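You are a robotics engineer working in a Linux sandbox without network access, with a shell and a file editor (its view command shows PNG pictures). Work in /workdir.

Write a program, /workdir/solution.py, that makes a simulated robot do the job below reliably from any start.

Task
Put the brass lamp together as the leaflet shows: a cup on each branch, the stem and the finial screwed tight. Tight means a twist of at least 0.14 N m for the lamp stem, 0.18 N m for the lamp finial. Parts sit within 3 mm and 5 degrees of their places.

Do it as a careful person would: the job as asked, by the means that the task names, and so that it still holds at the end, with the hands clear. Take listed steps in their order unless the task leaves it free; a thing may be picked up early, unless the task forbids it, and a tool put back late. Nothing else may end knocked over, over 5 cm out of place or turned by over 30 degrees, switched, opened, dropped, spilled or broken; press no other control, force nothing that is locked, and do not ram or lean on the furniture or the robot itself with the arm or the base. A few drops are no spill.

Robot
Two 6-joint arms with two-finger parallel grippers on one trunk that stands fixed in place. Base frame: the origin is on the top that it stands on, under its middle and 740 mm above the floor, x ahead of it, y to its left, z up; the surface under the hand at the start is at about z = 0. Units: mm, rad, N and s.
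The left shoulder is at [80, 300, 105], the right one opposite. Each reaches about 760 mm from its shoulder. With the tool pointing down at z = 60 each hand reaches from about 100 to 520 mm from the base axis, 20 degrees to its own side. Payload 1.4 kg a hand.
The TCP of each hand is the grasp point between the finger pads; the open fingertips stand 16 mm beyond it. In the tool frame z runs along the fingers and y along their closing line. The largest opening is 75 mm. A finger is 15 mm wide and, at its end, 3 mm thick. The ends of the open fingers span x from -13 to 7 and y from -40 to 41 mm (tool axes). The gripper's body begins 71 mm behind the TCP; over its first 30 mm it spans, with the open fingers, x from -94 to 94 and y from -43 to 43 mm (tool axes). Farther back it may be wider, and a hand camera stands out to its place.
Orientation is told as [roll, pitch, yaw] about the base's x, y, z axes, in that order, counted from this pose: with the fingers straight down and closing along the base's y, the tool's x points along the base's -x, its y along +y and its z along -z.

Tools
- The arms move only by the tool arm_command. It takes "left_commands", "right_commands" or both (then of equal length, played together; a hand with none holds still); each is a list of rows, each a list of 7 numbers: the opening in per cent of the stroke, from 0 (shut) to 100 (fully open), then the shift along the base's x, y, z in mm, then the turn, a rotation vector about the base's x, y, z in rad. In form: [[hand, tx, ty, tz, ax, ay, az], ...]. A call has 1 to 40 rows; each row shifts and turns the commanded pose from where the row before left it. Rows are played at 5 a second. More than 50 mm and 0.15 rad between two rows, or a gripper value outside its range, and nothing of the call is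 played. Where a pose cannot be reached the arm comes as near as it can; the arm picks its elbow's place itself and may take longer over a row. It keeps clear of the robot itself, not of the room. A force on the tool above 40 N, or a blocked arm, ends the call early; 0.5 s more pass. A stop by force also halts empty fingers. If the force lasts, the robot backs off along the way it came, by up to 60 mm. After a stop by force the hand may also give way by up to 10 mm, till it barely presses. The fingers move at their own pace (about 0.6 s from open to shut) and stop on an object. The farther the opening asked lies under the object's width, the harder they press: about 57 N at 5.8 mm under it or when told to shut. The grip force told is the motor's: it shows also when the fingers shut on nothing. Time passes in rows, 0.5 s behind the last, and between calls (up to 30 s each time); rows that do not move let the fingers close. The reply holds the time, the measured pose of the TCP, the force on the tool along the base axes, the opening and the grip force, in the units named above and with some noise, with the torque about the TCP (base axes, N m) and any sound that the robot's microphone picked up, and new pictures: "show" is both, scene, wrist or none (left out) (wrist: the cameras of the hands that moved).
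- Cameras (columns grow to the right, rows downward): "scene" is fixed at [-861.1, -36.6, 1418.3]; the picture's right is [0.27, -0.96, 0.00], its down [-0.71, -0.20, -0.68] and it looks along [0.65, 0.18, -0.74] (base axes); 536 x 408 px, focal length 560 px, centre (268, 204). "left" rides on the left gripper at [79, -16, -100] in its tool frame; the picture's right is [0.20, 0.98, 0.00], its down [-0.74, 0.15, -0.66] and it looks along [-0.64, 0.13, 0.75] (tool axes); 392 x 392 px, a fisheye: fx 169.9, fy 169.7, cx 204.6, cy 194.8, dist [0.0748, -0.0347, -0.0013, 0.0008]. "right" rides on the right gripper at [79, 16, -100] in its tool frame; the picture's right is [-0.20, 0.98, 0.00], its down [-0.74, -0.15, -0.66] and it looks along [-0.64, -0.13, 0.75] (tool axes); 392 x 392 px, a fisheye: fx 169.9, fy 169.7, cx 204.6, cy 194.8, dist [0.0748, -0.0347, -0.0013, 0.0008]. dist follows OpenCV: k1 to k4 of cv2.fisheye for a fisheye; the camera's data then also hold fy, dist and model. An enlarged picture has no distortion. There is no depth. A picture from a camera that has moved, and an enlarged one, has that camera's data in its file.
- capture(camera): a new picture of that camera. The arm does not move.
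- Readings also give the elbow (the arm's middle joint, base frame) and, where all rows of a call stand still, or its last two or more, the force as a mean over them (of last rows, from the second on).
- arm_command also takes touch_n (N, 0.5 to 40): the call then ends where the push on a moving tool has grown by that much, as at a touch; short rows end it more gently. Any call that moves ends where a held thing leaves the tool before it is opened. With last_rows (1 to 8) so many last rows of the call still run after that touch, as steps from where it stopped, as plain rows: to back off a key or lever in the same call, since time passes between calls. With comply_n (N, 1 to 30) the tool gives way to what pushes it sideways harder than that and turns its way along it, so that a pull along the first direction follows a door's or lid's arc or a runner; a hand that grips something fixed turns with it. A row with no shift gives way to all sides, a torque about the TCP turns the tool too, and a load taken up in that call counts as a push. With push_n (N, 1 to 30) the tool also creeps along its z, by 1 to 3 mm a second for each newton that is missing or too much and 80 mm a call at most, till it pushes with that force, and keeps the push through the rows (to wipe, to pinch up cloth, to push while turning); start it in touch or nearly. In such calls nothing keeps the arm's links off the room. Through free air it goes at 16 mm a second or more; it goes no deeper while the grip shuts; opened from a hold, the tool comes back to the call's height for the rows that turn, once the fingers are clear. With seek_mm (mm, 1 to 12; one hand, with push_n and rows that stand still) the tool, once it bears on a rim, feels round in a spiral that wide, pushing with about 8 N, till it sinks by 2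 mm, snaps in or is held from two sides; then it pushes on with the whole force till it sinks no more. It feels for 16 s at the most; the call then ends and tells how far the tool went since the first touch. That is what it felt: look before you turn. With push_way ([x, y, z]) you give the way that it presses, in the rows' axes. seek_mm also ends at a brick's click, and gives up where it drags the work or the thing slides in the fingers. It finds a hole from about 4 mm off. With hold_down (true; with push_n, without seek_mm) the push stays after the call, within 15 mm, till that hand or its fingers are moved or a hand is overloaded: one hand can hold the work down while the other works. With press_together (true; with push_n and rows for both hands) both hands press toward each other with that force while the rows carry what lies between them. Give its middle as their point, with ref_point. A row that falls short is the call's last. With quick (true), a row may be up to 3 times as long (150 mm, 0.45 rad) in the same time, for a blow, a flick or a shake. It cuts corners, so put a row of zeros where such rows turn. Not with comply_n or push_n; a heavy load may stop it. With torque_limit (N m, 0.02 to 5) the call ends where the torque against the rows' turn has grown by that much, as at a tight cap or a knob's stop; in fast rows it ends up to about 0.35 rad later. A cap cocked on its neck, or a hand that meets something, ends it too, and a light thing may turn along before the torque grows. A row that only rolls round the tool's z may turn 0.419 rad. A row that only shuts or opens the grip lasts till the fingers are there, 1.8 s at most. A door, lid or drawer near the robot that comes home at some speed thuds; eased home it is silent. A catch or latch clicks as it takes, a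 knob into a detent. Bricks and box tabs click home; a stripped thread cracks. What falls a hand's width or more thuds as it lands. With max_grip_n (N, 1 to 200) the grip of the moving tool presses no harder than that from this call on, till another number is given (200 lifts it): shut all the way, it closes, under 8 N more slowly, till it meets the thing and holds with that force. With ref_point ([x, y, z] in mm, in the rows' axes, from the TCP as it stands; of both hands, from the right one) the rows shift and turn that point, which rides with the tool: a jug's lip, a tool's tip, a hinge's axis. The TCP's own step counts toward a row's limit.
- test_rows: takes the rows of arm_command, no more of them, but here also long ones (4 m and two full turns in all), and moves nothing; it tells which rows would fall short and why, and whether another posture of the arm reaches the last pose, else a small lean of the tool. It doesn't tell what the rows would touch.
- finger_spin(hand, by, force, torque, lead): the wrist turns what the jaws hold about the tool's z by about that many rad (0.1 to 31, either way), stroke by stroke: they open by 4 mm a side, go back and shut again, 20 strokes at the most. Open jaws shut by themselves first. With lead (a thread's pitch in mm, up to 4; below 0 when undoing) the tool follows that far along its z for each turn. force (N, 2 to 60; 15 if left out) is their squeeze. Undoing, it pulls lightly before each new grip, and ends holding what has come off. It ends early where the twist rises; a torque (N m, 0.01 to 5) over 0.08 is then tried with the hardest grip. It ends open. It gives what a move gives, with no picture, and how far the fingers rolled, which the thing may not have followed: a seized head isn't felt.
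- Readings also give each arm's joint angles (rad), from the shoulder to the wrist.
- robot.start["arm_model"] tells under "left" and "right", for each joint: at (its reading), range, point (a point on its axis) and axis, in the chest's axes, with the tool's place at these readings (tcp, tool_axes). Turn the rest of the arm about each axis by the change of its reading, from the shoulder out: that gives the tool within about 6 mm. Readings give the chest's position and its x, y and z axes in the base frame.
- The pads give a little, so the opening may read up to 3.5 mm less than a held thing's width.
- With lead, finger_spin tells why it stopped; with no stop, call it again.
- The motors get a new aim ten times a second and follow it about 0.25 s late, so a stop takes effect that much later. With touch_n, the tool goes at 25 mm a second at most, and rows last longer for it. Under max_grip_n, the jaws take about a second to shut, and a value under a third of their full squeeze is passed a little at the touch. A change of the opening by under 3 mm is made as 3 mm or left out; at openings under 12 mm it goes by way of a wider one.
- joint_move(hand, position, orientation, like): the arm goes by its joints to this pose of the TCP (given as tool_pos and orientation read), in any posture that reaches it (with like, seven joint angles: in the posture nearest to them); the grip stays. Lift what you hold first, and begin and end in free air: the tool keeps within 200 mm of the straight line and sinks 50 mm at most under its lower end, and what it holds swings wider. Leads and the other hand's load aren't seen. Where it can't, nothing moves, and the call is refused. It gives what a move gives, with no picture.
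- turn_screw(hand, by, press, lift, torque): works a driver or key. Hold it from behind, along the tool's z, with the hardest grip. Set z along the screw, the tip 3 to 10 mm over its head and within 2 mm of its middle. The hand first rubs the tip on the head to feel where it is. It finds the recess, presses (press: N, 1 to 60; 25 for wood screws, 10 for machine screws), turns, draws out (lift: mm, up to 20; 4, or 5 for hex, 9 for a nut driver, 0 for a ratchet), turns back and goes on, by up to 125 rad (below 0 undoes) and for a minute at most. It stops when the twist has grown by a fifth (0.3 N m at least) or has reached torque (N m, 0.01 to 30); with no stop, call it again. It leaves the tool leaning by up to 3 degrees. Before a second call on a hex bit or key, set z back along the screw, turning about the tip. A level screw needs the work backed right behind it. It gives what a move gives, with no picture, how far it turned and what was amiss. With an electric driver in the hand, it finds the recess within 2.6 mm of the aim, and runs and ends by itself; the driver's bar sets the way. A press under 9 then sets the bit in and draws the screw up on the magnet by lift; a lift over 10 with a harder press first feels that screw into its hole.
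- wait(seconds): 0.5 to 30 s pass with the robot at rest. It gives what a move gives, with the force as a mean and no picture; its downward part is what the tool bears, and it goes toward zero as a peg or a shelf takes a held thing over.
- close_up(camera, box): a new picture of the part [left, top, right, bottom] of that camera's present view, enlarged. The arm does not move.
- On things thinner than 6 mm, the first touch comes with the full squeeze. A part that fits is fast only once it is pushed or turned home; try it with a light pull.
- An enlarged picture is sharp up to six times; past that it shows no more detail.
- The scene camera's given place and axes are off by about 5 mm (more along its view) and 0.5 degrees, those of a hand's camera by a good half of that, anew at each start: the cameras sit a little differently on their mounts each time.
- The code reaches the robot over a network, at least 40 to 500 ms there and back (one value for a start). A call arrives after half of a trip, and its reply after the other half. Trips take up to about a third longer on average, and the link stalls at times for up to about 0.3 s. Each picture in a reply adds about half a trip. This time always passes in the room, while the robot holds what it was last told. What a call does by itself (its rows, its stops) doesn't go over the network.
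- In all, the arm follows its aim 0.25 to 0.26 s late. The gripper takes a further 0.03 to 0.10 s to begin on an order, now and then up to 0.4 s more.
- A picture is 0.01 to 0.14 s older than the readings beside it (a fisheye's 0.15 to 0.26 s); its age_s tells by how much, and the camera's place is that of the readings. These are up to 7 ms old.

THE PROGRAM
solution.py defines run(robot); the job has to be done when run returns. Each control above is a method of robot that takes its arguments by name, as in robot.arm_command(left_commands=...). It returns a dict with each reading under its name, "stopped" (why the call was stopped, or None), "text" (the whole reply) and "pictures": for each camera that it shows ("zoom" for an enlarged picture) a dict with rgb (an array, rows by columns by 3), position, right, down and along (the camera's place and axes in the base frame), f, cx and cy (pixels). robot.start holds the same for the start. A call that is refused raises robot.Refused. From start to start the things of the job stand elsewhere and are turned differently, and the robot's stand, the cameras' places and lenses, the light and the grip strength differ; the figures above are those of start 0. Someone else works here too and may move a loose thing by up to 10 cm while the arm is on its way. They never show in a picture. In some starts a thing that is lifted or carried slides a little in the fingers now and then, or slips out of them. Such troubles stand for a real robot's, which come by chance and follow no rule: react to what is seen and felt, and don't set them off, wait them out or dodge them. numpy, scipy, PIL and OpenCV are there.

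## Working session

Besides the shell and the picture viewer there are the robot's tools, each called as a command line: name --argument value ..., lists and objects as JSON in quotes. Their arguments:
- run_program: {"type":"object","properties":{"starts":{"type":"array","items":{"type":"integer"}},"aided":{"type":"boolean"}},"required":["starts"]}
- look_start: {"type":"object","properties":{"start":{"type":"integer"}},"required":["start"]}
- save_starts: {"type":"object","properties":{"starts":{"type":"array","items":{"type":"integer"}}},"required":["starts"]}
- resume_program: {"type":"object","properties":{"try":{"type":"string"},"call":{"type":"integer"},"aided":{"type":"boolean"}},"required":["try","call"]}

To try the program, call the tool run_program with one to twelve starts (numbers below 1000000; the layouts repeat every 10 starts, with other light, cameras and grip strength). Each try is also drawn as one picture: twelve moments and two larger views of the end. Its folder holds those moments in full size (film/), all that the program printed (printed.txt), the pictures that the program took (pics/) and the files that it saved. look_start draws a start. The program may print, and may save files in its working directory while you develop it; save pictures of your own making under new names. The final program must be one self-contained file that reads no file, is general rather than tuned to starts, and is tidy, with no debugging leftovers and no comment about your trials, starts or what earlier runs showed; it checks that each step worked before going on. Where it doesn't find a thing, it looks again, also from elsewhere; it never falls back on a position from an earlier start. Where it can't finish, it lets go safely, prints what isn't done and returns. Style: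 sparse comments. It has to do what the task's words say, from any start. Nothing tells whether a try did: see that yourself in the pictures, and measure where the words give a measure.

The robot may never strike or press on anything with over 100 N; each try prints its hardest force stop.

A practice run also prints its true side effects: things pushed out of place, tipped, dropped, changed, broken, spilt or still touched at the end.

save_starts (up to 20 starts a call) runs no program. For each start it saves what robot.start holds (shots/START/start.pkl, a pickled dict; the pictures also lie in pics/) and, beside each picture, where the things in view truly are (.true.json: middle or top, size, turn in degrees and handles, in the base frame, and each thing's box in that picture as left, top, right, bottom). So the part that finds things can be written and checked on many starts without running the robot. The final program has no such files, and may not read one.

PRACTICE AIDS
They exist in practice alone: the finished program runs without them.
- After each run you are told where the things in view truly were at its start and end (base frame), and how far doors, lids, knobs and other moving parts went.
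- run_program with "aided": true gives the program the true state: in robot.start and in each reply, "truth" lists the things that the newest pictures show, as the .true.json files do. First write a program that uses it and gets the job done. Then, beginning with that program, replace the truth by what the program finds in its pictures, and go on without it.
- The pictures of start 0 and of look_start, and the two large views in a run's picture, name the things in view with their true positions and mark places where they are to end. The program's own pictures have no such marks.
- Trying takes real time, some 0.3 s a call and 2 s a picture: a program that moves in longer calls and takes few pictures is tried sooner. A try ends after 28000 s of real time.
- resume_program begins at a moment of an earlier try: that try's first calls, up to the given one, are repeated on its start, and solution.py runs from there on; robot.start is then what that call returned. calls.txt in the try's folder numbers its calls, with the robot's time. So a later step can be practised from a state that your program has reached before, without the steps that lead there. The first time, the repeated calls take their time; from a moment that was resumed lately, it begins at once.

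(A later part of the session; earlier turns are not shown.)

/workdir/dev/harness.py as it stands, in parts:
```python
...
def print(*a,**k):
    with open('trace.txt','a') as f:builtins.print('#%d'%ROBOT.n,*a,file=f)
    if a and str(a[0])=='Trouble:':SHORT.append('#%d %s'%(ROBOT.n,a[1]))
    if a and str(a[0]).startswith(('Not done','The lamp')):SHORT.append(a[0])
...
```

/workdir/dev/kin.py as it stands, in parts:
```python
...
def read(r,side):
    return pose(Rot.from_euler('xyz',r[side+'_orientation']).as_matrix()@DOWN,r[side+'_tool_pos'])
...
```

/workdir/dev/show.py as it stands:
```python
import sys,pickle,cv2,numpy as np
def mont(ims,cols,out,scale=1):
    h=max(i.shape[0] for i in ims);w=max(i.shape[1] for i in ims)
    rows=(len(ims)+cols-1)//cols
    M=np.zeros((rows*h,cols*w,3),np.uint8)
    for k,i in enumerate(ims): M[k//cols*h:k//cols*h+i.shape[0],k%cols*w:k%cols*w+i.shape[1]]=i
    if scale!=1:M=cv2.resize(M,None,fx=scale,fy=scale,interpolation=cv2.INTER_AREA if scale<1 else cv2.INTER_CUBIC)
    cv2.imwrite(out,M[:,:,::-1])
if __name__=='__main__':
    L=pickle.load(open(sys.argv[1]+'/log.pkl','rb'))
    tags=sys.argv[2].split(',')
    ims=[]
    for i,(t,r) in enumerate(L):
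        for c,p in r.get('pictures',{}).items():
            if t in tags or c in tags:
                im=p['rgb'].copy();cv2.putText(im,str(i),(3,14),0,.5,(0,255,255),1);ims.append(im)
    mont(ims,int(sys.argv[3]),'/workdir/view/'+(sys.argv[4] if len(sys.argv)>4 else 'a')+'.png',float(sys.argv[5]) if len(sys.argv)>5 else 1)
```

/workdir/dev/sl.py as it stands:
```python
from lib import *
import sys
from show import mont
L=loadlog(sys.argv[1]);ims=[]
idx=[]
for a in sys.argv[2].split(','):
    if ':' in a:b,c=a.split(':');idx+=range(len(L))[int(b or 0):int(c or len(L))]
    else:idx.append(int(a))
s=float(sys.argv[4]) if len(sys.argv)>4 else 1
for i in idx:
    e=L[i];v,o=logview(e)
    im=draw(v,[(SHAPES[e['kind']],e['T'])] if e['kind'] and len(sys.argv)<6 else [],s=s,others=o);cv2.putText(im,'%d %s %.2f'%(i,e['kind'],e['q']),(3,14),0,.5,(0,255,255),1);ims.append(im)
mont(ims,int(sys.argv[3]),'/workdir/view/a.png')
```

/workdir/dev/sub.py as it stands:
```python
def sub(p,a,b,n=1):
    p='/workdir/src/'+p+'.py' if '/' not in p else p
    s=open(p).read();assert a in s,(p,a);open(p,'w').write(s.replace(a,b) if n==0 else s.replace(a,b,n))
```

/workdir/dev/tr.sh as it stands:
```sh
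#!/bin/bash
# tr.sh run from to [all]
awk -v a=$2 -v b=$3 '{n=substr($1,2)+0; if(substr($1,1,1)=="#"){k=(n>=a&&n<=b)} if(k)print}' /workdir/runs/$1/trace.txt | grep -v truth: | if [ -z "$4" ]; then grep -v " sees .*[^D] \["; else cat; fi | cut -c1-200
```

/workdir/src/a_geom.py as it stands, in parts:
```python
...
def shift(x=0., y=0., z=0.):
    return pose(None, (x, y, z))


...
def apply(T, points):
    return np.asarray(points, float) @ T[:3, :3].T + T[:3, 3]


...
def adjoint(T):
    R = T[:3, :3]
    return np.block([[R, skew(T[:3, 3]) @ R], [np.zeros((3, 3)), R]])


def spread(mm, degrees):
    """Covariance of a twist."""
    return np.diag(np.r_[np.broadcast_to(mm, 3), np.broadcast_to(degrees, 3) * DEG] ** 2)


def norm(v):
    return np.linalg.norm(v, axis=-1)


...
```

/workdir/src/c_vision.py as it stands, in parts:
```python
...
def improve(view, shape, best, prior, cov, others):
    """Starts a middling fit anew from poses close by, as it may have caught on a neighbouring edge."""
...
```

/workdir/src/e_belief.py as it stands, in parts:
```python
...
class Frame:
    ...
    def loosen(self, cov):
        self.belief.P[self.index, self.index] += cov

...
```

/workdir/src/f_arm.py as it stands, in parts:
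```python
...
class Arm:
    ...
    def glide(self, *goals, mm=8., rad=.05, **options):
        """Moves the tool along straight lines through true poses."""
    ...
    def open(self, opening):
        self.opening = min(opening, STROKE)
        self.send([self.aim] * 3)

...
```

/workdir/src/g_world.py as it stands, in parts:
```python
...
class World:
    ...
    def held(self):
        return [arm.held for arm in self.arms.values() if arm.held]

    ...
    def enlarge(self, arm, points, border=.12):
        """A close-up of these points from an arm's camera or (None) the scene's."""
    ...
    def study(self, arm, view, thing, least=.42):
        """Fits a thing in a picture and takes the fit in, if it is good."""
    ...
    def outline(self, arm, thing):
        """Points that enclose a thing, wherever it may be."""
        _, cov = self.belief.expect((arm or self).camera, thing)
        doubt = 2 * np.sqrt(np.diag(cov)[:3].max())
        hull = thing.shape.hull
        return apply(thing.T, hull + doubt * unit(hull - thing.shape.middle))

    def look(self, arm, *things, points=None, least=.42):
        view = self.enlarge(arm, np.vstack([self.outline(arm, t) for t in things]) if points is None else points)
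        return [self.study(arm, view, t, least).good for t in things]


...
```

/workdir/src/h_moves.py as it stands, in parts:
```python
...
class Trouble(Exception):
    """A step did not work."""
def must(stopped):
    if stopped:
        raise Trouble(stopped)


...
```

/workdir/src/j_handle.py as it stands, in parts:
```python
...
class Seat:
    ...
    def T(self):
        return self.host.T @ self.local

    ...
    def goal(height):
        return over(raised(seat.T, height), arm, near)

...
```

```bash
cd /workdir/dev; export OMP_NUM_THREADS=1; PYTHONPATH=. python - <<'EOF'
from sub import sub
sub('j_handle','''    thing, seen = arm.held, False
    if not arm.still_holds():
        raise Trouble(f'lost the {thing.kind}')
    for mm, degrees in ((.4, 1.5), (3, 9), (6, 24))[shaken:]:
        A = adjoint(inv(thing.local) @ shift(0, 0, 9))
        if not seen:
            thing.loosen(A @ spread(mm * np.array([1, .3, 1]), degrees * np.array([.35, 1, .35])) @ A.T)
            seen = mm > 1 and world.look(None, thing, least=.5)[0]
            seen = world.look(arm, thing)[0] or seen
    if strict and not seen:
''','''    thing = arm.held
    if not arm.still_holds():
        raise Trouble(f'lost the {thing.kind}')
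    for mm, degrees, least in ((.4, 1.5, .55), (6, 9, .55), (8, 24, .45))[shaken:]:
        A = adjoint(inv(thing.local) @ shift(0, 0, 9))
        thing.loosen(A @ spread(mm * np.array([1, .15, 1]), degrees * np.array([.35, 1, .35])) @ A.T)
        seen = mm > 1 and world.look(None, thing, least=.55)[0]
        if world.look(arm, thing, least=least)[0]:
            return
    if strict and not seen:
''')
sub('j_handle','''        if not world.look(arm, thing, host, points=points)[0] or afar.count > 120 and afar.quality < .3:
''','''        view = world.enlarge(arm, points)
        near = world.study(arm, view, thing, .53)
        world.study(arm, view, host)
        if not near.good or afar.count > 120 and afar.quality < .3:
''')
sub('g_world','''            found.good = found.quality > least
''','''            found.good = found.quality > least and not (arm and arm.held is thing and arm.pad_gap(camera.T @ found.T) > 16)
''')
sub('g_world','''    def look(self, arm, *things, points=None, least=.42):
        view = self.enlarge(arm, np.vstack([self.outline(arm, t) for t in things]) if points is None else points)
''','''    def look(self, arm, *things, least=.42):
        view = self.enlarge(arm, np.vstack([self.outline(arm, t) for t in things]))
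''')
sub('f_arm','''    def still_holds(self):''','''    def pad_gap(self, T):
        """How far the held thing would be from the pads, were it at the pose T."""
        pads = apply(inv(T) @ self.T, [(0, side * self.width / 2, 7) for side in (-1, 1)])
        return TREES[self.held.kind].query(pads)[0].max()

    def still_holds(self):''')
EOF
grep -n "points=" ../src/*.py; sed -n '/^def line_up/,/^def work_down/p' ../src/j_handle.py
```

```text
def line_up(world, arm, seat, goal):
    thing, host = arm.held, seat.host
    mouth = apply(seat.T, 22 * np.r_[np.eye(3), -np.eye(3)] + [0, 0, seat.depth])
    world.foot.loosen(world.foot.freedom(.3, .3))
    if not (world.look(arm, host)[0] | world.look(None, host)[0]):
        before = world.foot.T
        world.foot.loosen(world.foot.freedom(4, 4))
        if not (follow_foot(world) | world.look(arm, host)[0]) or norm(world.foot.T[:3, 3] - before[:3, 3]) > 12:
            raise Trouble(f'cannot see where the {thing.kind} goes')
    for height in (6, 3):
        settle(arm, goal(seat.depth + height), .8, 2)
        points = np.vstack([mouth, apply(thing.T, thing.shape.hull)])
        view = world.enlarge(None, points)
        afar = world.study(None, view, thing)
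        world.study(None, view, host)
        view = world.enlarge(arm, points)
        near = world.study(arm, view, thing, .53)
        world.study(arm, view, host)
        if not near.good or afar.count > 120 and afar.quality < .3:
            check_hold(world, arm, shaken=True)
    settle(arm, goal(seat.depth + 2), .45)
    trace('lined up', np.round(seat.offset(thing), 2))


def work_down(arm, seat, goal, height):
```

```bash
cd /workdir/dev; export OMP_NUM_THREADS=1; PYTHONPATH=. python - <<'EOF'
from sub import sub
sub('h_moves','''    for _ in range(tries):
        must(arm.glide(goal, mm=2.5, rad=.03, trust=.7))
        if norm(arm.T[:3, 3] - goal[:3, 3]) < tolerance:
            break
''','''    miss = np.inf
    for _ in range(tries):
        must(arm.glide(goal, mm=2.5, rad=.03, trust=.7))
        before, miss = miss, norm(arm.T[:3, 3] - goal[:3, 3])
        if miss < tolerance:
            break
        if miss > max(before, 5):
            raise Trouble('something is in the way')
''')
EOF
python -c "
exec(open('lib.py').read())
print('ok')"
```

```text
ok
```

run_program --starts '[120,121,123,124,128,132,135,117]' --aided true

```text
start 120: the program ran to its end; ended at 1790 s after 1141 calls; force stops 0; side effects: none; picture: runs/041_start120/film.png
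truly, at the start (base frame, mm): lamp foot middle [308.0, 136.0, 60.0], turned -49.0 degrees; lamp branch middle [548.0, 587.0, 21.0], turned 178.0 degrees; oil cup middle [133.0, 213.0, 16.0], turned 168.0 degrees; lamp branch middle [466.0, 520.0, 21.0], turned 7.0 degrees; oil cup middle [82.0, 129.0, 16.0], turned 149.0 degrees; lamp branch middle [743.0, 301.0, 21.0], turned -32.0 degrees; oil cup middle [1.0, 158.0, 16.0], turned 125.0 degrees; lamp branch middle [493.0, 162.0, 21.0], turned 145.0 degrees; oil cup middle [268.0, 323.0, 16.0], turned 103.0 degrees; lamp branch middle [406.0, 261.0, 21.0], turned -14.0 degrees; oil cup middle [216.0, 4.0, 16.0], turned 156.0 degrees; drip dish middle [253.0, -74.0, 5.0], turned -59.0 degrees; ball spacer middle [619.0, 288.0, 11.0], turned -93.0 degrees; oil bowl middle [100.0, -123.0, 11.0], turned 107.0 degrees; lamp stem middle [326.0, -46.0, 15.0], turned -147.0 degrees; lamp finial middle [668.0, 524.0, 13.0], turned -32.0 degrees
truly, at the end (base frame, mm): lamp foot middle [302.0, 137.0, 60.0], turned -55.0 degrees; lamp branch middle [303.0, 208.0, 112.0], turned 89.0 degrees; oil cup middle [200.0, 172.0, 138.0], turned 163.0 degrees; lamp branch middle [260.0, 81.0, 112.0], turned -127.0 degrees; oil cup middle [304.0, 245.0, 138.0], turned -175.0 degrees; lamp branch middle [343.0, 80.0, 112.0], turned -55.0 degrees; oil cup middle [405.0, 169.0, 138.0], turned -87.0 degrees; lamp branch middle [235.0, 160.0, 112.0], turned 161.0 degrees; oil cup middle [237.0, 51.0, 138.0], turned 27.0 degrees; lamp branch middle [369.0, 158.0, 112.0], turned 17.0 degrees; oil cup middle [364.0, 49.0, 138.0], turned 94.0 degrees; drip dish middle [303.0, 138.0, 189.0], turned -41.0 degrees; ball spacer middle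 [303.0, 137.0, 205.0], turned -132.0 degrees; oil bowl middle [302.0, 137.0, 227.0], turned 160.0 degrees; lamp stem middle [302.0, 137.0, 179.0], turned 137.0 degrees; lamp finial middle [302.0, 137.0, 267.0], turned -91.0 degrees
calls 1141 time 1790 real 1753 cpu 98; The lamp is assembled.

start 121: the program ran to its end; ended at 1435 s after 1197 calls; force stops 0; side effects: none; picture: runs/041_start121/film.png
truly, at the start (base frame, mm): lamp foot middle [394.0, 198.0, 60.0], turned 35.0 degrees; lamp branch middle [422.0, 603.0, 21.0], turned 58.0 degrees; oil cup middle [-80.0, 120.0, 16.0], turned -152.0 degrees; lamp branch middle [532.0, 228.0, 21.0], turned 132.0 degrees; oil cup middle [207.0, 312.0, 16.0], turned 102.0 degrees; lamp branch middle [293.0, 430.0, 21.0], turned -180.0 degrees; oil cup middle [84.0, -128.0, 16.0], turned 40.0 degrees; lamp branch middle [497.0, 686.0, 21.0], turned -22.0 degrees; oil cup middle [223.0, 172.0, 16.0], turned 141.0 degrees; lamp branch middle [690.0, 283.0, 21.0], turned -50.0 degrees; oil cup middle [76.0, 159.0, 16.0], turned 65.0 degrees; drip dish middle [146.0, 224.0, 5.0], turned -121.0 degrees; ball spacer middle [351.0, 328.0, 11.0], turned -4.0 degrees; oil bowl middle [255.0, -11.0, 11.0], turned -112.0 degrees; lamp stem middle [431.0, 76.0, 14.0], turned 42.0 degrees; lamp finial middle [674.0, 535.0, 13.0], turned -148.0 degrees
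truly, at the end (base frame, mm): lamp foot middle [394.0, 198.0, 60.0], turned 35.0 degrees; lamp branch middle [452.0, 238.0, 112.0], turned 35.0 degrees; oil cup middle [360.0, 96.0, 138.0], turned -67.0 degrees; lamp branch middle [324.0, 199.0, 112.0], turned 179.0 degrees; oil cup middle [363.0, 301.0, 138.0], turned 62.0 degrees; lamp branch middle [374.0, 265.0, 112.0], turned 107.0 degrees; oil cup middle [483.0, 259.0, 138.0], turned 140.0 degrees; lamp branch middle [372.0, 131.0, 112.0], turned -109.0 degrees; oil cup middle [480.0, 133.0, 138.0], turned 108.0 degrees; lamp branch middle [450.0, 155.0, 112.0], turned -37.0 degrees; oil cup middle [287.0, 199.0, 138.0], turned 98.0 degrees; drip dish middle [394.0, 197.0, 189.0], turned -10.0 degrees; ball spacer middle [394.0, 198.0, 205.0], turned 38.0 degrees; oil bowl middle [394.0, 197.0, 227.0], turned -71.0 degrees; lamp stem middle [394.0, 198.0, 179.0], turned 152.0 degrees; lamp finial middle [394.0, 198.0, 267.0], turned 159.0 degrees
calls 1197 time 1433 real 1594 cpu 135; #138 the branch cannot be set down as it is held; #208 stopped in row 7 (left hand): the held thing left the tool; the commanded pose is now the measured one; #358 the branch has moved; #942 stopped in row 5 (left hand): the held thing left the tool; the commanded pose is now the measured one; The lamp is assembled.

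start 123: the program ran to its end; ended at 1581 s after 1057 calls; force stops 0; side effects: none; picture: runs/041_start123/film.png
truly, at the start (base frame, mm): lamp foot middle [437.0, 208.0, 60.0], turned 131.0 degrees; lamp branch middle [435.0, 518.0, 21.0], turned -107.0 degrees; oil cup middle [127.0, 80.0, 16.0], turned -47.0 degrees; lamp branch middle [772.0, 394.0, 21.0], turned 146.0 degrees; oil cup middle [429.0, 6.0, 16.0], turned 128.0 degrees; lamp branch middle [740.0, 250.0, 21.0], turned 91.0 degrees; oil cup middle [30.0, 126.0, 16.0], turned 13.0 degrees; lamp branch middle [332.0, 267.0, 21.0], turned -144.0 degrees; oil cup middle [183.0, 136.0, 16.0], turned 63.0 degrees; lamp branch middle [595.0, 280.0, 9.0], turned -167.0 degrees; oil cup middle [239.0, 94.0, 16.0], turned -44.0 degrees; drip dish middle [127.0, -117.0, 5.0], turned -103.0 degrees; ball spacer middle [386.0, 370.0, 11.0], turned -149.0 degrees; oil bowl middle [258.0, -171.0, 11.0], turned 148.0 degrees; lamp stem middle [337.0, 135.0, 14.0], turned -45.0 degrees; lamp finial middle [586.0, 121.0, 13.0], turned -58.0 degrees
truly, at the end (base frame, mm): lamp foot middle [437.0, 208.0, 60.0], turned 131.0 degrees; lamp branch middle [391.0, 261.0, 112.0], turned 131.0 degrees; oil cup middle [339.0, 166.0, 138.0], turned 4.0 degrees; lamp branch middle [372.0, 181.0, 112.0], turned -157.0 degrees; oil cup middle [446.0, 101.0, 138.0], turned 137.0 degrees; lamp branch middle [473.0, 269.0, 112.0], turned 59.0 degrees; oil cup middle [366.0, 289.0, 138.0], turned 74.0 degrees; lamp branch middle [443.0, 138.0, 112.0], turned -85.0 degrees; oil cup middle [492.0, 300.0, 138.0], turned 108.0 degrees; lamp branch middle [506.0, 193.0, 112.0], turned -13.0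 degrees; oil cup middle [542.0, 185.0, 138.0], turned -9.0 degrees; drip dish middle [436.0, 208.0, 189.0], turned -24.0 degrees; ball spacer middle [437.0, 208.0, 205.0], turned 177.0 degrees; oil bowl middle [437.0, 209.0, 227.0], turned -159.0 degrees; lamp stem middle [437.0, 208.0, 179.0], turned 151.0 degrees; lamp finial middle [437.0, 208.0, 267.0], turned 66.0 degrees
calls 1057 time 1576 real 1610 cpu 87; #677 stopped in row 5 (left hand): the held thing left the tool; the commanded pose is now the measured one; The lamp is assembled.

start 124: the program ran to its end; ended at 2685 s after 2590 calls; force stops 0; side effects: none; picture: runs/041_start124/film.png
truly, at the start (base frame, mm): lamp foot middle [410.0, 156.0, 60.0], turned -135.0 degrees; lamp branch middle [761.0, 364.0, 21.0], turned 141.0 degrees; oil cup middle [268.0, 168.0, 16.0], turned -120.0 degrees; lamp branch middle [662.0, 557.0, 21.0], turned 123.0 degrees; lamp branch middle [519.0, 485.0, 21.0], turned -35.0 degrees; oil cup middle [207.0, 235.0, 16.0], turned -72.0 degrees; lamp branch middle [564.0, 154.0, 21.0], turned -42.0 degrees; oil cup middle [490.0, 37.0, 16.0], turned -65.0 degrees; lamp branch middle [252.0, 334.0, 21.0], turned -14.0 degrees; oil cup middle [251.0, -1.0, 16.0], turned 158.0 degrees; drip dish middle [338.0, 256.0, 5.0], turned -28.0 degrees; ball spacer middle [420.0, 487.0, 11.0], turned 59.0 degrees; oil bowl middle [321.0, -226.0, 11.0], turned 125.0 degrees; lamp stem middle [482.0, 243.0, 16.0], turned 113.0 degrees; lamp finial middle [663.0, 269.0, 13.0], turned 142.0 degrees; branch holder middle [559.0, 389.0, 13.0], turned -135.0 degrees
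truly, at the end (base frame, mm): lamp foot middle [410.0, 156.0, 60.0], turned -135.0 degrees; lamp branch middle [442.0, 93.0, 112.0], turned -63.0 degrees; oil cup middle [268.0, 168.0, 16.0], turned -120.0 degrees; lamp branch middle [422.0, 225.0, 112.0], turned 81.0 degrees; oil cup middle [200.0, -144.0, 16.0], turned -149.0 degrees; lamp branch middle [480.0, 166.0, 112.0], turned 9.0 degrees; oil cup middle [207.0, 235.0, 16.0], turned -72.0 degrees; lamp branch middle [241.0, 563.0, 7.0], turned -45.0 degrees; oil cup middle [490.0, 37.0, 16.0], turned -65.0 degrees; lamp branch middle [347.0, 187.0, 112.0], turned 153.0 degrees; oil cup middle [251.0, -1.0, 16.0], turned 158.0 degrees; drip dish middle [338.0, 256.0, 5.0], turned -28.0 degrees; ball spacer middle [420.0, 487.0, 11.0], turned 59.0 degrees; oil bowl middle [321.0, -226.0, 11.0], turned 125.0 degrees; lamp stem middle [482.0, 243.0, 16.0], turned 113.0 degrees; lamp finial middle [663.0, 269.0, 13.0], turned 142.0 degrees
calls 2590 time 2684 real 2484 cpu 589; #457 a branch is not to be found; #715 a branch is not to be found; #924 a branch is not to be found; #1140 a branch is not to be found; #1415 a branch is not to be found; #1647 a branch is not to be found; #1891 a branch is not to be found; #2127 a branch is not to be found; #2355 a branch is not to be found; #2578 a branch is not to be found; Not done: 1 x branch not fitted, 5 x cup not fitted, 1 x stem not fitted, 1 x dish not fitted, 1 x spacer not fitted, 1 x bowl not fitted, 1 x finial not fitted.

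start 128: the program ran to its end; ended at 1746 s after 1109 calls; force stops 0; side effects: none; picture: runs/041_start128/film.png
truly, at the start (base frame, mm): lamp foot middle [344.0, 216.0, 60.0], turned 137.0 degrees; lamp branch middle [652.0, 345.0, 21.0], turned 66.0 degrees; oil cup middle [192.0, 261.0, 16.0], turned -113.0 degrees; lamp branch middle [373.0, 353.0, 21.0], turned 132.0 degrees; oil cup middle [-34.0, 148.0, 16.0], turned -26.0 degrees; lamp branch middle [449.0, 302.0, 21.0], turned 39.0 degrees; oil cup middle [140.0, -12.0, 16.0], turned 55.0 degrees; lamp branch middle [615.0, 607.0, 21.0], turned -64.0 degrees; oil cup middle [162.0, 131.0, 16.0], turned 170.0 degrees; lamp branch middle [180.0, 377.0, 21.0], turned 114.0 degrees; oil cup middle [197.0, -104.0, 16.0], turned -78.0 degrees; drip dish middle [518.0, 270.0, 5.0], turned 71.0 degrees; ball spacer middle [281.0, 307.0, 11.0], turned -102.0 degrees; oil bowl middle [276.0, 57.0, 11.0], turned 51.0 degrees; lamp stem middle [386.0, 38.0, 14.0], turned -122.0 degrees; lamp finial middle [274.0, 435.0, 13.0], turned -2.0 degrees
truly, at the end (base frame, mm): lamp foot middle [344.0, 217.0, 60.0], turned 137.0 degrees; lamp branch middle [375.0, 280.0, 112.0], turned 65.0 degrees; oil cup middle [267.0, 291.0, 138.0], turned -35.0 degrees; lamp branch middle [293.0, 265.0, 112.0], turned 137.0 degrees; oil cup middle [391.0, 314.0, 138.0], turned 81.0 degrees; lamp branch middle [414.0, 208.0, 112.0], turned -7.0 degrees; oil cup middle [451.0, 204.0, 138.0], turned 122.0 degrees; lamp branch middle [358.0, 147.0, 112.0], turned -79.0 degrees; oil cup middle [251.0, 164.0, 138.0], turned 155.0 degrees; lamp branch middle [283.0, 182.0, 112.0], turned -151.0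 degrees; oil cup middle [365.0, 111.0, 138.0], turned -41.0 degrees; drip dish middle [344.0, 217.0, 189.0], turned 81.0 degrees; ball spacer middle [345.0, 216.0, 205.0], turned -163.0 degrees; oil bowl middle [345.0, 216.0, 227.0], turned 76.0 degrees; lamp stem middle [344.0, 217.0, 179.0], turned 172.0 degrees; lamp finial middle [344.0, 217.0, 267.0], turned 27.0 degrees
calls 1109 time 1740 real 1615 cpu 98; #455 stopped in row 6 (left hand): the held thing left the tool; the commanded pose is now the measured one; The lamp is assembled.

start 132: the program ran to its end; ended at 1781 s after 1092 calls; force stops 0; side effects: none; picture: runs/041_start132/film.png
truly, at the start (base frame, mm): lamp foot middle [389.0, 156.0, 60.0], turned -137.0 degrees; lamp branch middle [796.0, 356.0, 21.0], turned 41.0 degrees; oil cup middle [230.0, 98.0, 16.0], turned 23.0 degrees; lamp branch middle [333.0, 360.0, 21.0], turned 20.0 degrees; oil cup middle [179.0, 227.0, 16.0], turned -7.0 degrees; lamp branch middle [576.0, 158.0, 21.0], turned 150.0 degrees; oil cup middle [181.0, -152.0, 16.0], turned -161.0 degrees; lamp branch middle [663.0, 507.0, 21.0], turned -67.0 degrees; oil cup middle [432.0, 15.0, 16.0], turned 38.0 degrees; lamp branch middle [446.0, 287.0, 21.0], turned 113.0 degrees; oil cup middle [286.0, 257.0, 16.0], turned 97.0 degrees; drip dish middle [295.0, -29.0, 5.0], turned 180.0 degrees; ball spacer middle [406.0, 488.0, 11.0], turned -175.0 degrees; oil bowl middle [266.0, -239.0, 11.0], turned 81.0 degrees; lamp stem middle [690.0, 349.0, 14.0], turned -113.0 degrees; lamp finial middle [806.0, 266.0, 13.0], turned -18.0 degrees
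truly, at the end (base frame, mm): lamp foot middle [389.0, 156.0, 60.0], turned -138.0 degrees; lamp branch middle [459.0, 164.0, 112.0], turned 6.0 degrees; oil cup middle [434.0, 58.0, 138.0], turned 23.0 degrees; lamp branch middle [404.0, 225.0, 112.0], turned 78.0 degrees; oil cup middle [412.0, 261.0, 138.0], turned -15.0 degrees; lamp branch middle [328.0, 191.0, 112.0], turned 150.0 degrees; oil cup middle [297.0, 209.0, 138.0], turned -119.0 degrees; lamp branch middle [418.0, 92.0, 112.0], turned -66.0 degrees; oil cup middle [310.0, 84.0, 138.0], turned 29.0 degrees; lamp branch middle [337.0, 109.0, 112.0], turned -138.0 degrees; oil cup middle [497.0, 168.0, 138.0], turned 140.0 degrees; drip dish middle [390.0, 156.0, 189.0], turned -152.0 degrees; ball spacer middle [390.0, 155.0, 205.0], turned 122.0 degrees; oil bowl middle [390.0, 156.0, 227.0], turned 125.0 degrees; lamp stem middle [389.0, 156.0, 179.0], turned 60.0 degrees; lamp finial middle [389.0, 156.0, 267.0], turned -10.0 degrees
calls 1092 time 1776 real 1658 cpu 109; #353 the cup is not where it was; The lamp is assembled.

start 135: the program ran to its end; ended at 1476 s after 1131 calls; force stops 0; side effects: none; picture: runs/041_start135/film.png
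truly, at the start (base frame, mm): lamp foot middle [382.0, 190.0, 60.0], turned -138.0 degrees; lamp branch middle [703.0, 477.0, 21.0], turned -128.0 degrees; oil cup middle [486.0, 56.0, 16.0], turned -71.0 degrees; lamp branch middle [320.0, 344.0, 21.0], turned -33.0 degrees; oil cup middle [295.0, 3.0, 16.0], turned 52.0 degrees; lamp branch middle [494.0, 243.0, 21.0], turned -40.0 degrees; oil cup middle [110.0, 133.0, 16.0], turned 123.0 degrees; lamp branch middle [530.0, 455.0, 34.0], turned -109.0 degrees; oil cup middle [249.0, 269.0, 16.0], turned 35.0 degrees; lamp branch middle [620.0, 373.0, 21.0], turned -134.0 degrees; oil cup middle [122.0, -66.0, 16.0], turned 128.0 degrees; drip dish middle [250.0, 142.0, 5.0], turned -140.0 degrees; ball spacer middle [557.0, 130.0, 11.0], turned -76.0 degrees; oil bowl middle [177.0, 35.0, 11.0], turned 36.0 degrees; lamp stem middle [419.0, 493.0, 14.0], turned 5.0 degrees; lamp finial middle [800.0, 355.0, 13.0], turned -137.0 degrees
truly, at the end (base frame, mm): lamp foot middle [382.0, 190.0, 60.0], turned -138.0 degrees; lamp branch middle [330.0, 143.0, 112.0], turned -138.0 degrees; oil cup middle [302.0, 119.0, 138.0], turned -105.0 degrees; lamp branch middle [396.0, 259.0, 112.0], turned 78.0 degrees; oil cup middle [404.0, 295.0, 138.0], turned 102.0 degrees; lamp branch middle [452.0, 198.0, 112.0], turned 6.0 degrees; oil cup middle [289.0, 243.0, 138.0], turned 156.0 degrees; lamp branch middle [411.0, 126.0, 112.0], turned -66.0 degrees; oil cup middle [489.0, 201.0, 138.0], turned 63.0 degrees; lamp branch middle [321.0, 225.0, 112.0], turned 150.0 degrees; oil cup middle [427.0, 93.0, 138.0], turned -174.0 degrees; drip dish middle [382.0, 191.0, 189.0], turned -147.0 degrees; ball spacer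 middle [381.0, 190.0, 205.0], turned -128.0 degrees; oil bowl middle [383.0, 191.0, 227.0], turned 79.0 degrees; lamp stem middle [382.0, 190.0, 179.0], turned 170.0 degrees; lamp finial middle [382.0, 190.0, 267.0], turned 78.0 degrees
calls 1131 time 1474 real 1497 cpu 121; #139 missed the finial; #280 the branch has moved; #588 the stem has moved; The lamp is assembled.

start 117: the program ran to its end; ended at 1815 s after 1067 calls; force stops 0; side effects: none; picture: runs/041_start117/film.png
truly, at the start (base frame, mm): lamp foot middle [339.0, 156.0, 60.0], turned -135.0 degrees; lamp branch middle [565.0, 420.0, 33.0], turned -157.0 degrees; oil cup middle [297.0, 270.0, 16.0], turned -46.0 degrees; lamp branch middle [306.0, 468.0, 21.0], turned 16.0 degrees; oil cup middle [109.0, -62.0, 16.0], turned -65.0 degrees; lamp branch middle [707.0, 249.0, 21.0], turned -53.0 degrees; oil cup middle [124.0, 173.0, 16.0], turned 162.0 degrees; lamp branch middle [210.0, 234.0, 21.0], turned 98.0 degrees; oil cup middle [397.0, 1.0, 16.0], turned -178.0 degrees; lamp branch middle [563.0, 190.0, 21.0], turned 98.0 degrees; oil cup middle [154.0, 20.0, 16.0], turned -54.0 degrees; drip dish middle [288.0, -65.0, 5.0], turned 128.0 degrees; ball spacer middle [479.0, 132.0, 11.0], turned -94.0 degrees; oil bowl middle [308.0, -226.0, 11.0], turned 46.0 degrees; lamp stem middle [586.0, 306.0, 14.0], turned 11.0 degrees; lamp finial middle [445.0, 217.0, 13.0], turned 102.0 degrees
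truly, at the end (base frame, mm): lamp foot middle [340.0, 156.0, 60.0], turned -135.0 degrees; lamp branch middle [277.0, 188.0, 112.0], turned 153.0 degrees; oil cup middle [388.0, 59.0, 138.0], turned -56.0 degrees; lamp branch middle [409.0, 167.0, 112.0], turned 9.0 degrees; oil cup middle [244.0, 205.0, 138.0], turned -13.0 degrees; lamp branch middle [371.0, 92.0, 112.0], turned -63.0 degrees; oil cup middle [357.0, 262.0, 138.0], turned -174.0 degrees; lamp branch middle [351.0, 225.0, 112.0], turned 81.0 degrees; oil cup middle [263.0, 80.0, 138.0], turned -175.0 degrees; lamp branch middle [290.0, 106.0, 112.0], turned -135.0 degrees; oil cup middle [446.0, 173.0, 138.0], turned 5.0 degrees; drip dish middle [340.0, 156.0, 189.0], turned 161.0 degrees; ball spacer middle [340.0, 156.0, 205.0], turned -16.0 degrees; oil bowl middle [340.0, 156.0, 227.0], turned 78.0 degrees; lamp stem middle [340.0, 156.0, 179.0], turned -180.0 degrees; lamp finial middle [340.0, 156.0, 267.0], turned 26.0 degrees
calls 1067 time 1808 real 1646 cpu 93; #127 the branch has moved; The lamp is assembled.
```

```bash
cd /workdir/dev; ./tr.sh 041_start124 70 330 | grep -v "lowered\|lined\|placed\|scores" | cut -c1-170 | head -70
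```

```text
#71 --- checkpoint 71 t=65 cpu=20
#71 rake [[  0.01  -0.32   0.95 787.96]
 [ -0.97   0.23   0.08 369.09]
 [ -0.25  -0.92  -0.31  30.  ]
 [  0.     0.     0.     1.  ]] 8.100292193030475 left -175
#79  [57] identify 742.0 356.0 8.0 branch1 0.73(q0.72 s0.29) branch1 0.28(q0.33 s0.40) branch1 0.25(q0.30 s0.40)
#80 --- checkpoint 80 t=87 cpu=25
#80 rake [[ -0.05  -0.5    0.86 764.47]
 [ -0.97   0.22   0.07 362.68]
 [ -0.22  -0.84  -0.5   15.52]
 [  0.     0.     0.     1.  ]] 5.016145162104453 left -175
#88  [60] identify 697.0 349.0 8.0 branch1 0.71(q0.71 s0.26) spacer1 0.31(q0.41 s0.35) spacer1 0.31(q0.41 s0.35)
#89 --- checkpoint 89 t=105 cpu=27
#90 --- checkpoint 90 t=105 cpu=27
#90 carry left branch [519. 484.  20.] to [440. 160.  87.] True 26.8 5.6
#103 gripped 5.6 5.8 9.2
#105 in hand [ 0.92 -0.11  0.4   0.01  0.8  -0.04] 5.8 [-0.4 -0.8 -1.4]
#128 --- checkpoint 128 t=151 cpu=30
#128 carry left branch [663. 555.  21.] to [415. 185.  87.] True 21.3 22.0
#141 gripped 22.0 20.6 52.2
#143 in hand [ 0.16  0.44 -0.13  0.65 -0.22  0.55] 20.6 [-0.9 -1.1 -1.1]
#169 --- checkpoint 169 t=198 cpu=33
#169 carry left branch [253. 335.  21.] to [383. 169.  87.] True 18.0 22.0
#181 gripped 22.0 20.6 52.1
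#183 in hand [ 0.09  0.03  0.06  0.1  -0.04 -0.17] 20.6 [-0.1  0.  -1.4]
#208 --- checkpoint 208 t=241 cpu=36
#208 carry left branch [564. 153.  21.] to [197. 560.   1.] False 15.6 22.0
#219 gripped 22.0 20.6 52.8
#221 in hand [-0.17 -0.3   0.41  0.03  0.17  0.32] 20.6 [ 0.7 -0.2 -2.7]
#236 --- checkpoint 236 t=275 cpu=41
#238  [131] identify 273.0 618.0 12.0 finial1 0.32(q0.25 s0.52) finial1 0.31(q0.27 s0.44) finial1 0.31(q0.26 s0.44)
#244  [132] identify 237.0 560.0 0.0 branch2 0.55(q0.43 s0.70) branch2 0.55(q0.43 s0.70) branch2p 0.48(q0.45 s0.70)
#246  [133] identify 238.0 561.0 2.0 branch2 0.55(q0.43 s0.70) branch2 0.55(q0.43 s0.70) branch2p 0.47(q0.44 s0.70)
#249  [134] identify 237.0 560.0 0.0 branch2 0.56(q0.43 s0.70) branch2 0.56(q0.43 s0.70) branch2p 0.47(q0.44 s0.70)
#251  [135] identify 236.0 559.0 -1.0 branch2 0.56(q0.43 s0.71) branch2 0.55(q0.42 s0.71) branch2 0.48(q0.43 s0.46)
#255  [136] identify 255.0 554.0 28.0 finial0 0.37(q0.25 s0.45) finial0 0.36(q0.25 s0.45) finial1 0.28(q0.18 s0.52)
#259  [137] identify 248.0 560.0 14.0 finial1 0.32(q0.20 s0.42) finial1 0.30(q0.19 s0.38) finial1 0.30(q0.19 s0.38)
#265  [138] identify 236.0 559.0 -0.0 branch2 0.56(q0.42 s0.73) branch2 0.56(q0.42 s0.73) branch2 0.48(q0.42 s0.48)
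#267  [139] identify 239.0 562.0 3.0 branch2 0.57(q0.43 s0.74) branch2 0.57(q0.43 s0.74) branch2p 0.48(q0.44 s0.74)
#270  [140] identify 237.0 560.0 1.0 branch2 0.56(q0.42 s0.73) branch2 0.56(q0.42 s0.73) branch2 0.49(q0.42 s0.49)
#272  [141] identify 237.0 561.0 1.0 branch2 0.56(q0.42 s0.75) branch2 0.56(q0.42 s0.75) branch2 0.48(q0.42 s0.48)
#276  [142] identify 251.0 568.0 18.0 spacer1 0.34(q0.33 s0.53) spacer1 0.32(q0.32 s0.53) branch0 0.32(q0.19 s0.44)
#280  [143] identify 224.0 577.0 21.0 branch0p 0.42(q0.33 s0.63) branch0 0.40(q0.25 s0.63) branch0 0.39(q0.24 s0.63)
#290  [144] identify 242.0 560.0 20.0 branch0 0.28(q0.18 s0.35) branch0 0.25(q0.19 s0.34) branch0 0.24(q0.17 s0.34)
#296  [145] identify 238.0 561.0 2.0 branch2 0.58(q0.44 s0.73) branch2 0.58(q0.44 s0.73) branch2 0.50(q0.44 s0.48)
#298  [146] identify 237.0 560.0 1.0 branch2 0.57(q0.43 s0.74) branch2 0.57(q0.43 s0.74) branch2 0.49(q0.43 s0.47)
#301  [147] identify 238.0 561.0 2.0 branch2 0.57(q0.43 s0.74) branch2 0.57(q0.43 s0.74) branch2 0.49(q0.43 s0.49)
#303  [148] identify 238.0 561.0 2.0 branch2 0.57(q0.43 s0.74) branch2 0.57(q0.43 s0.74) branch2 0.48(q0.43 s0.47)
#307  [149] identify 215.0 562.0 13.0 finial1 0.24(q0.17 s0.39) finial1 0.18(q0.14 s0.39) cup1 0.18(q0.18 s0.34)
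#325  [150] identify 236.0 559.0 -1.0 branch2 0.55(q0.41 s0.74) branch2 0.55(q0.41 s0.74) branch2p 0.48(q0.43 s0.74)
#327  [151] identify 237.0 560.0 1.0 branch2 0.57(q0.43 s0.75) branch2 0.57(q0.43 s0.75) branch2 0.49(q0.43 s0.47)
#330  [152] identify 237.0 560.0 0.0 branch2 0.56(q0.43 s0.74) branch2 0.56(q0.42 s0.74) branch2 0.49(q0.43 s0.49)
```

```bash
cd /workdir/dev; ./tr.sh 041_start124 219 240 all | cut -c1-150; python sl.py ../runs/041_start124 129,130,131,132,136,137,142,143 4 .8
```

```text
#219 gripped 22.0 20.6 52.8
#221  [123] left sees branch q0.73 n325 s0.3  [-0.2 -0.3  0.4] [0.  0.2 0.3]
#221 in hand [-0.17 -0.3   0.41  0.03  0.17  0.32] 20.6 [ 0.7 -0.2 -2.7]
#224  [124] left sees branch q0.73 n334 s0.6  [ 0.1  0.3 -0. ] [-0.1  0.  -0.2]
#227  [125] left sees branch q0.74 n326 s0.2  [ 0.   0.1 -0. ] [-0. -0. -0.]
#231  [126] left sees branch q0.10 n362 s1.2 BAD [ 0.1 -4.1 -0.7] [-0.3  0.   1.4]
#232  [127] left sees branch q0.17 n372 s2.3 BAD [ -6.  -11.3  -1.7] [-2.   0.1 14.2]
#233  [128] scene sees branch q0.14 n342 s4.2 BAD [-18.9  -9.5  -3.3] [-0.1 -0.1  1.3]
#234  [129] left sees branch q0.24 n343 s3.4 BAD [ -9.  -21.4  -4.8] [-1.  -9.1 21. ]
#235  [130] scene sees branch q0.17 n329 s3.2 BAD [ -0.6 -17.4   5.7] [-3.2 -8.5 16.6]
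#236 --- checkpoint 236 t=275 cpu=41
#238  [131] identify 273.0 618.0 12.0 finial1 0.32(q0.25 s0.52) finial1 0.31(q0.27 s0.44) finial1 0.31(q0.26 s0.44)
```

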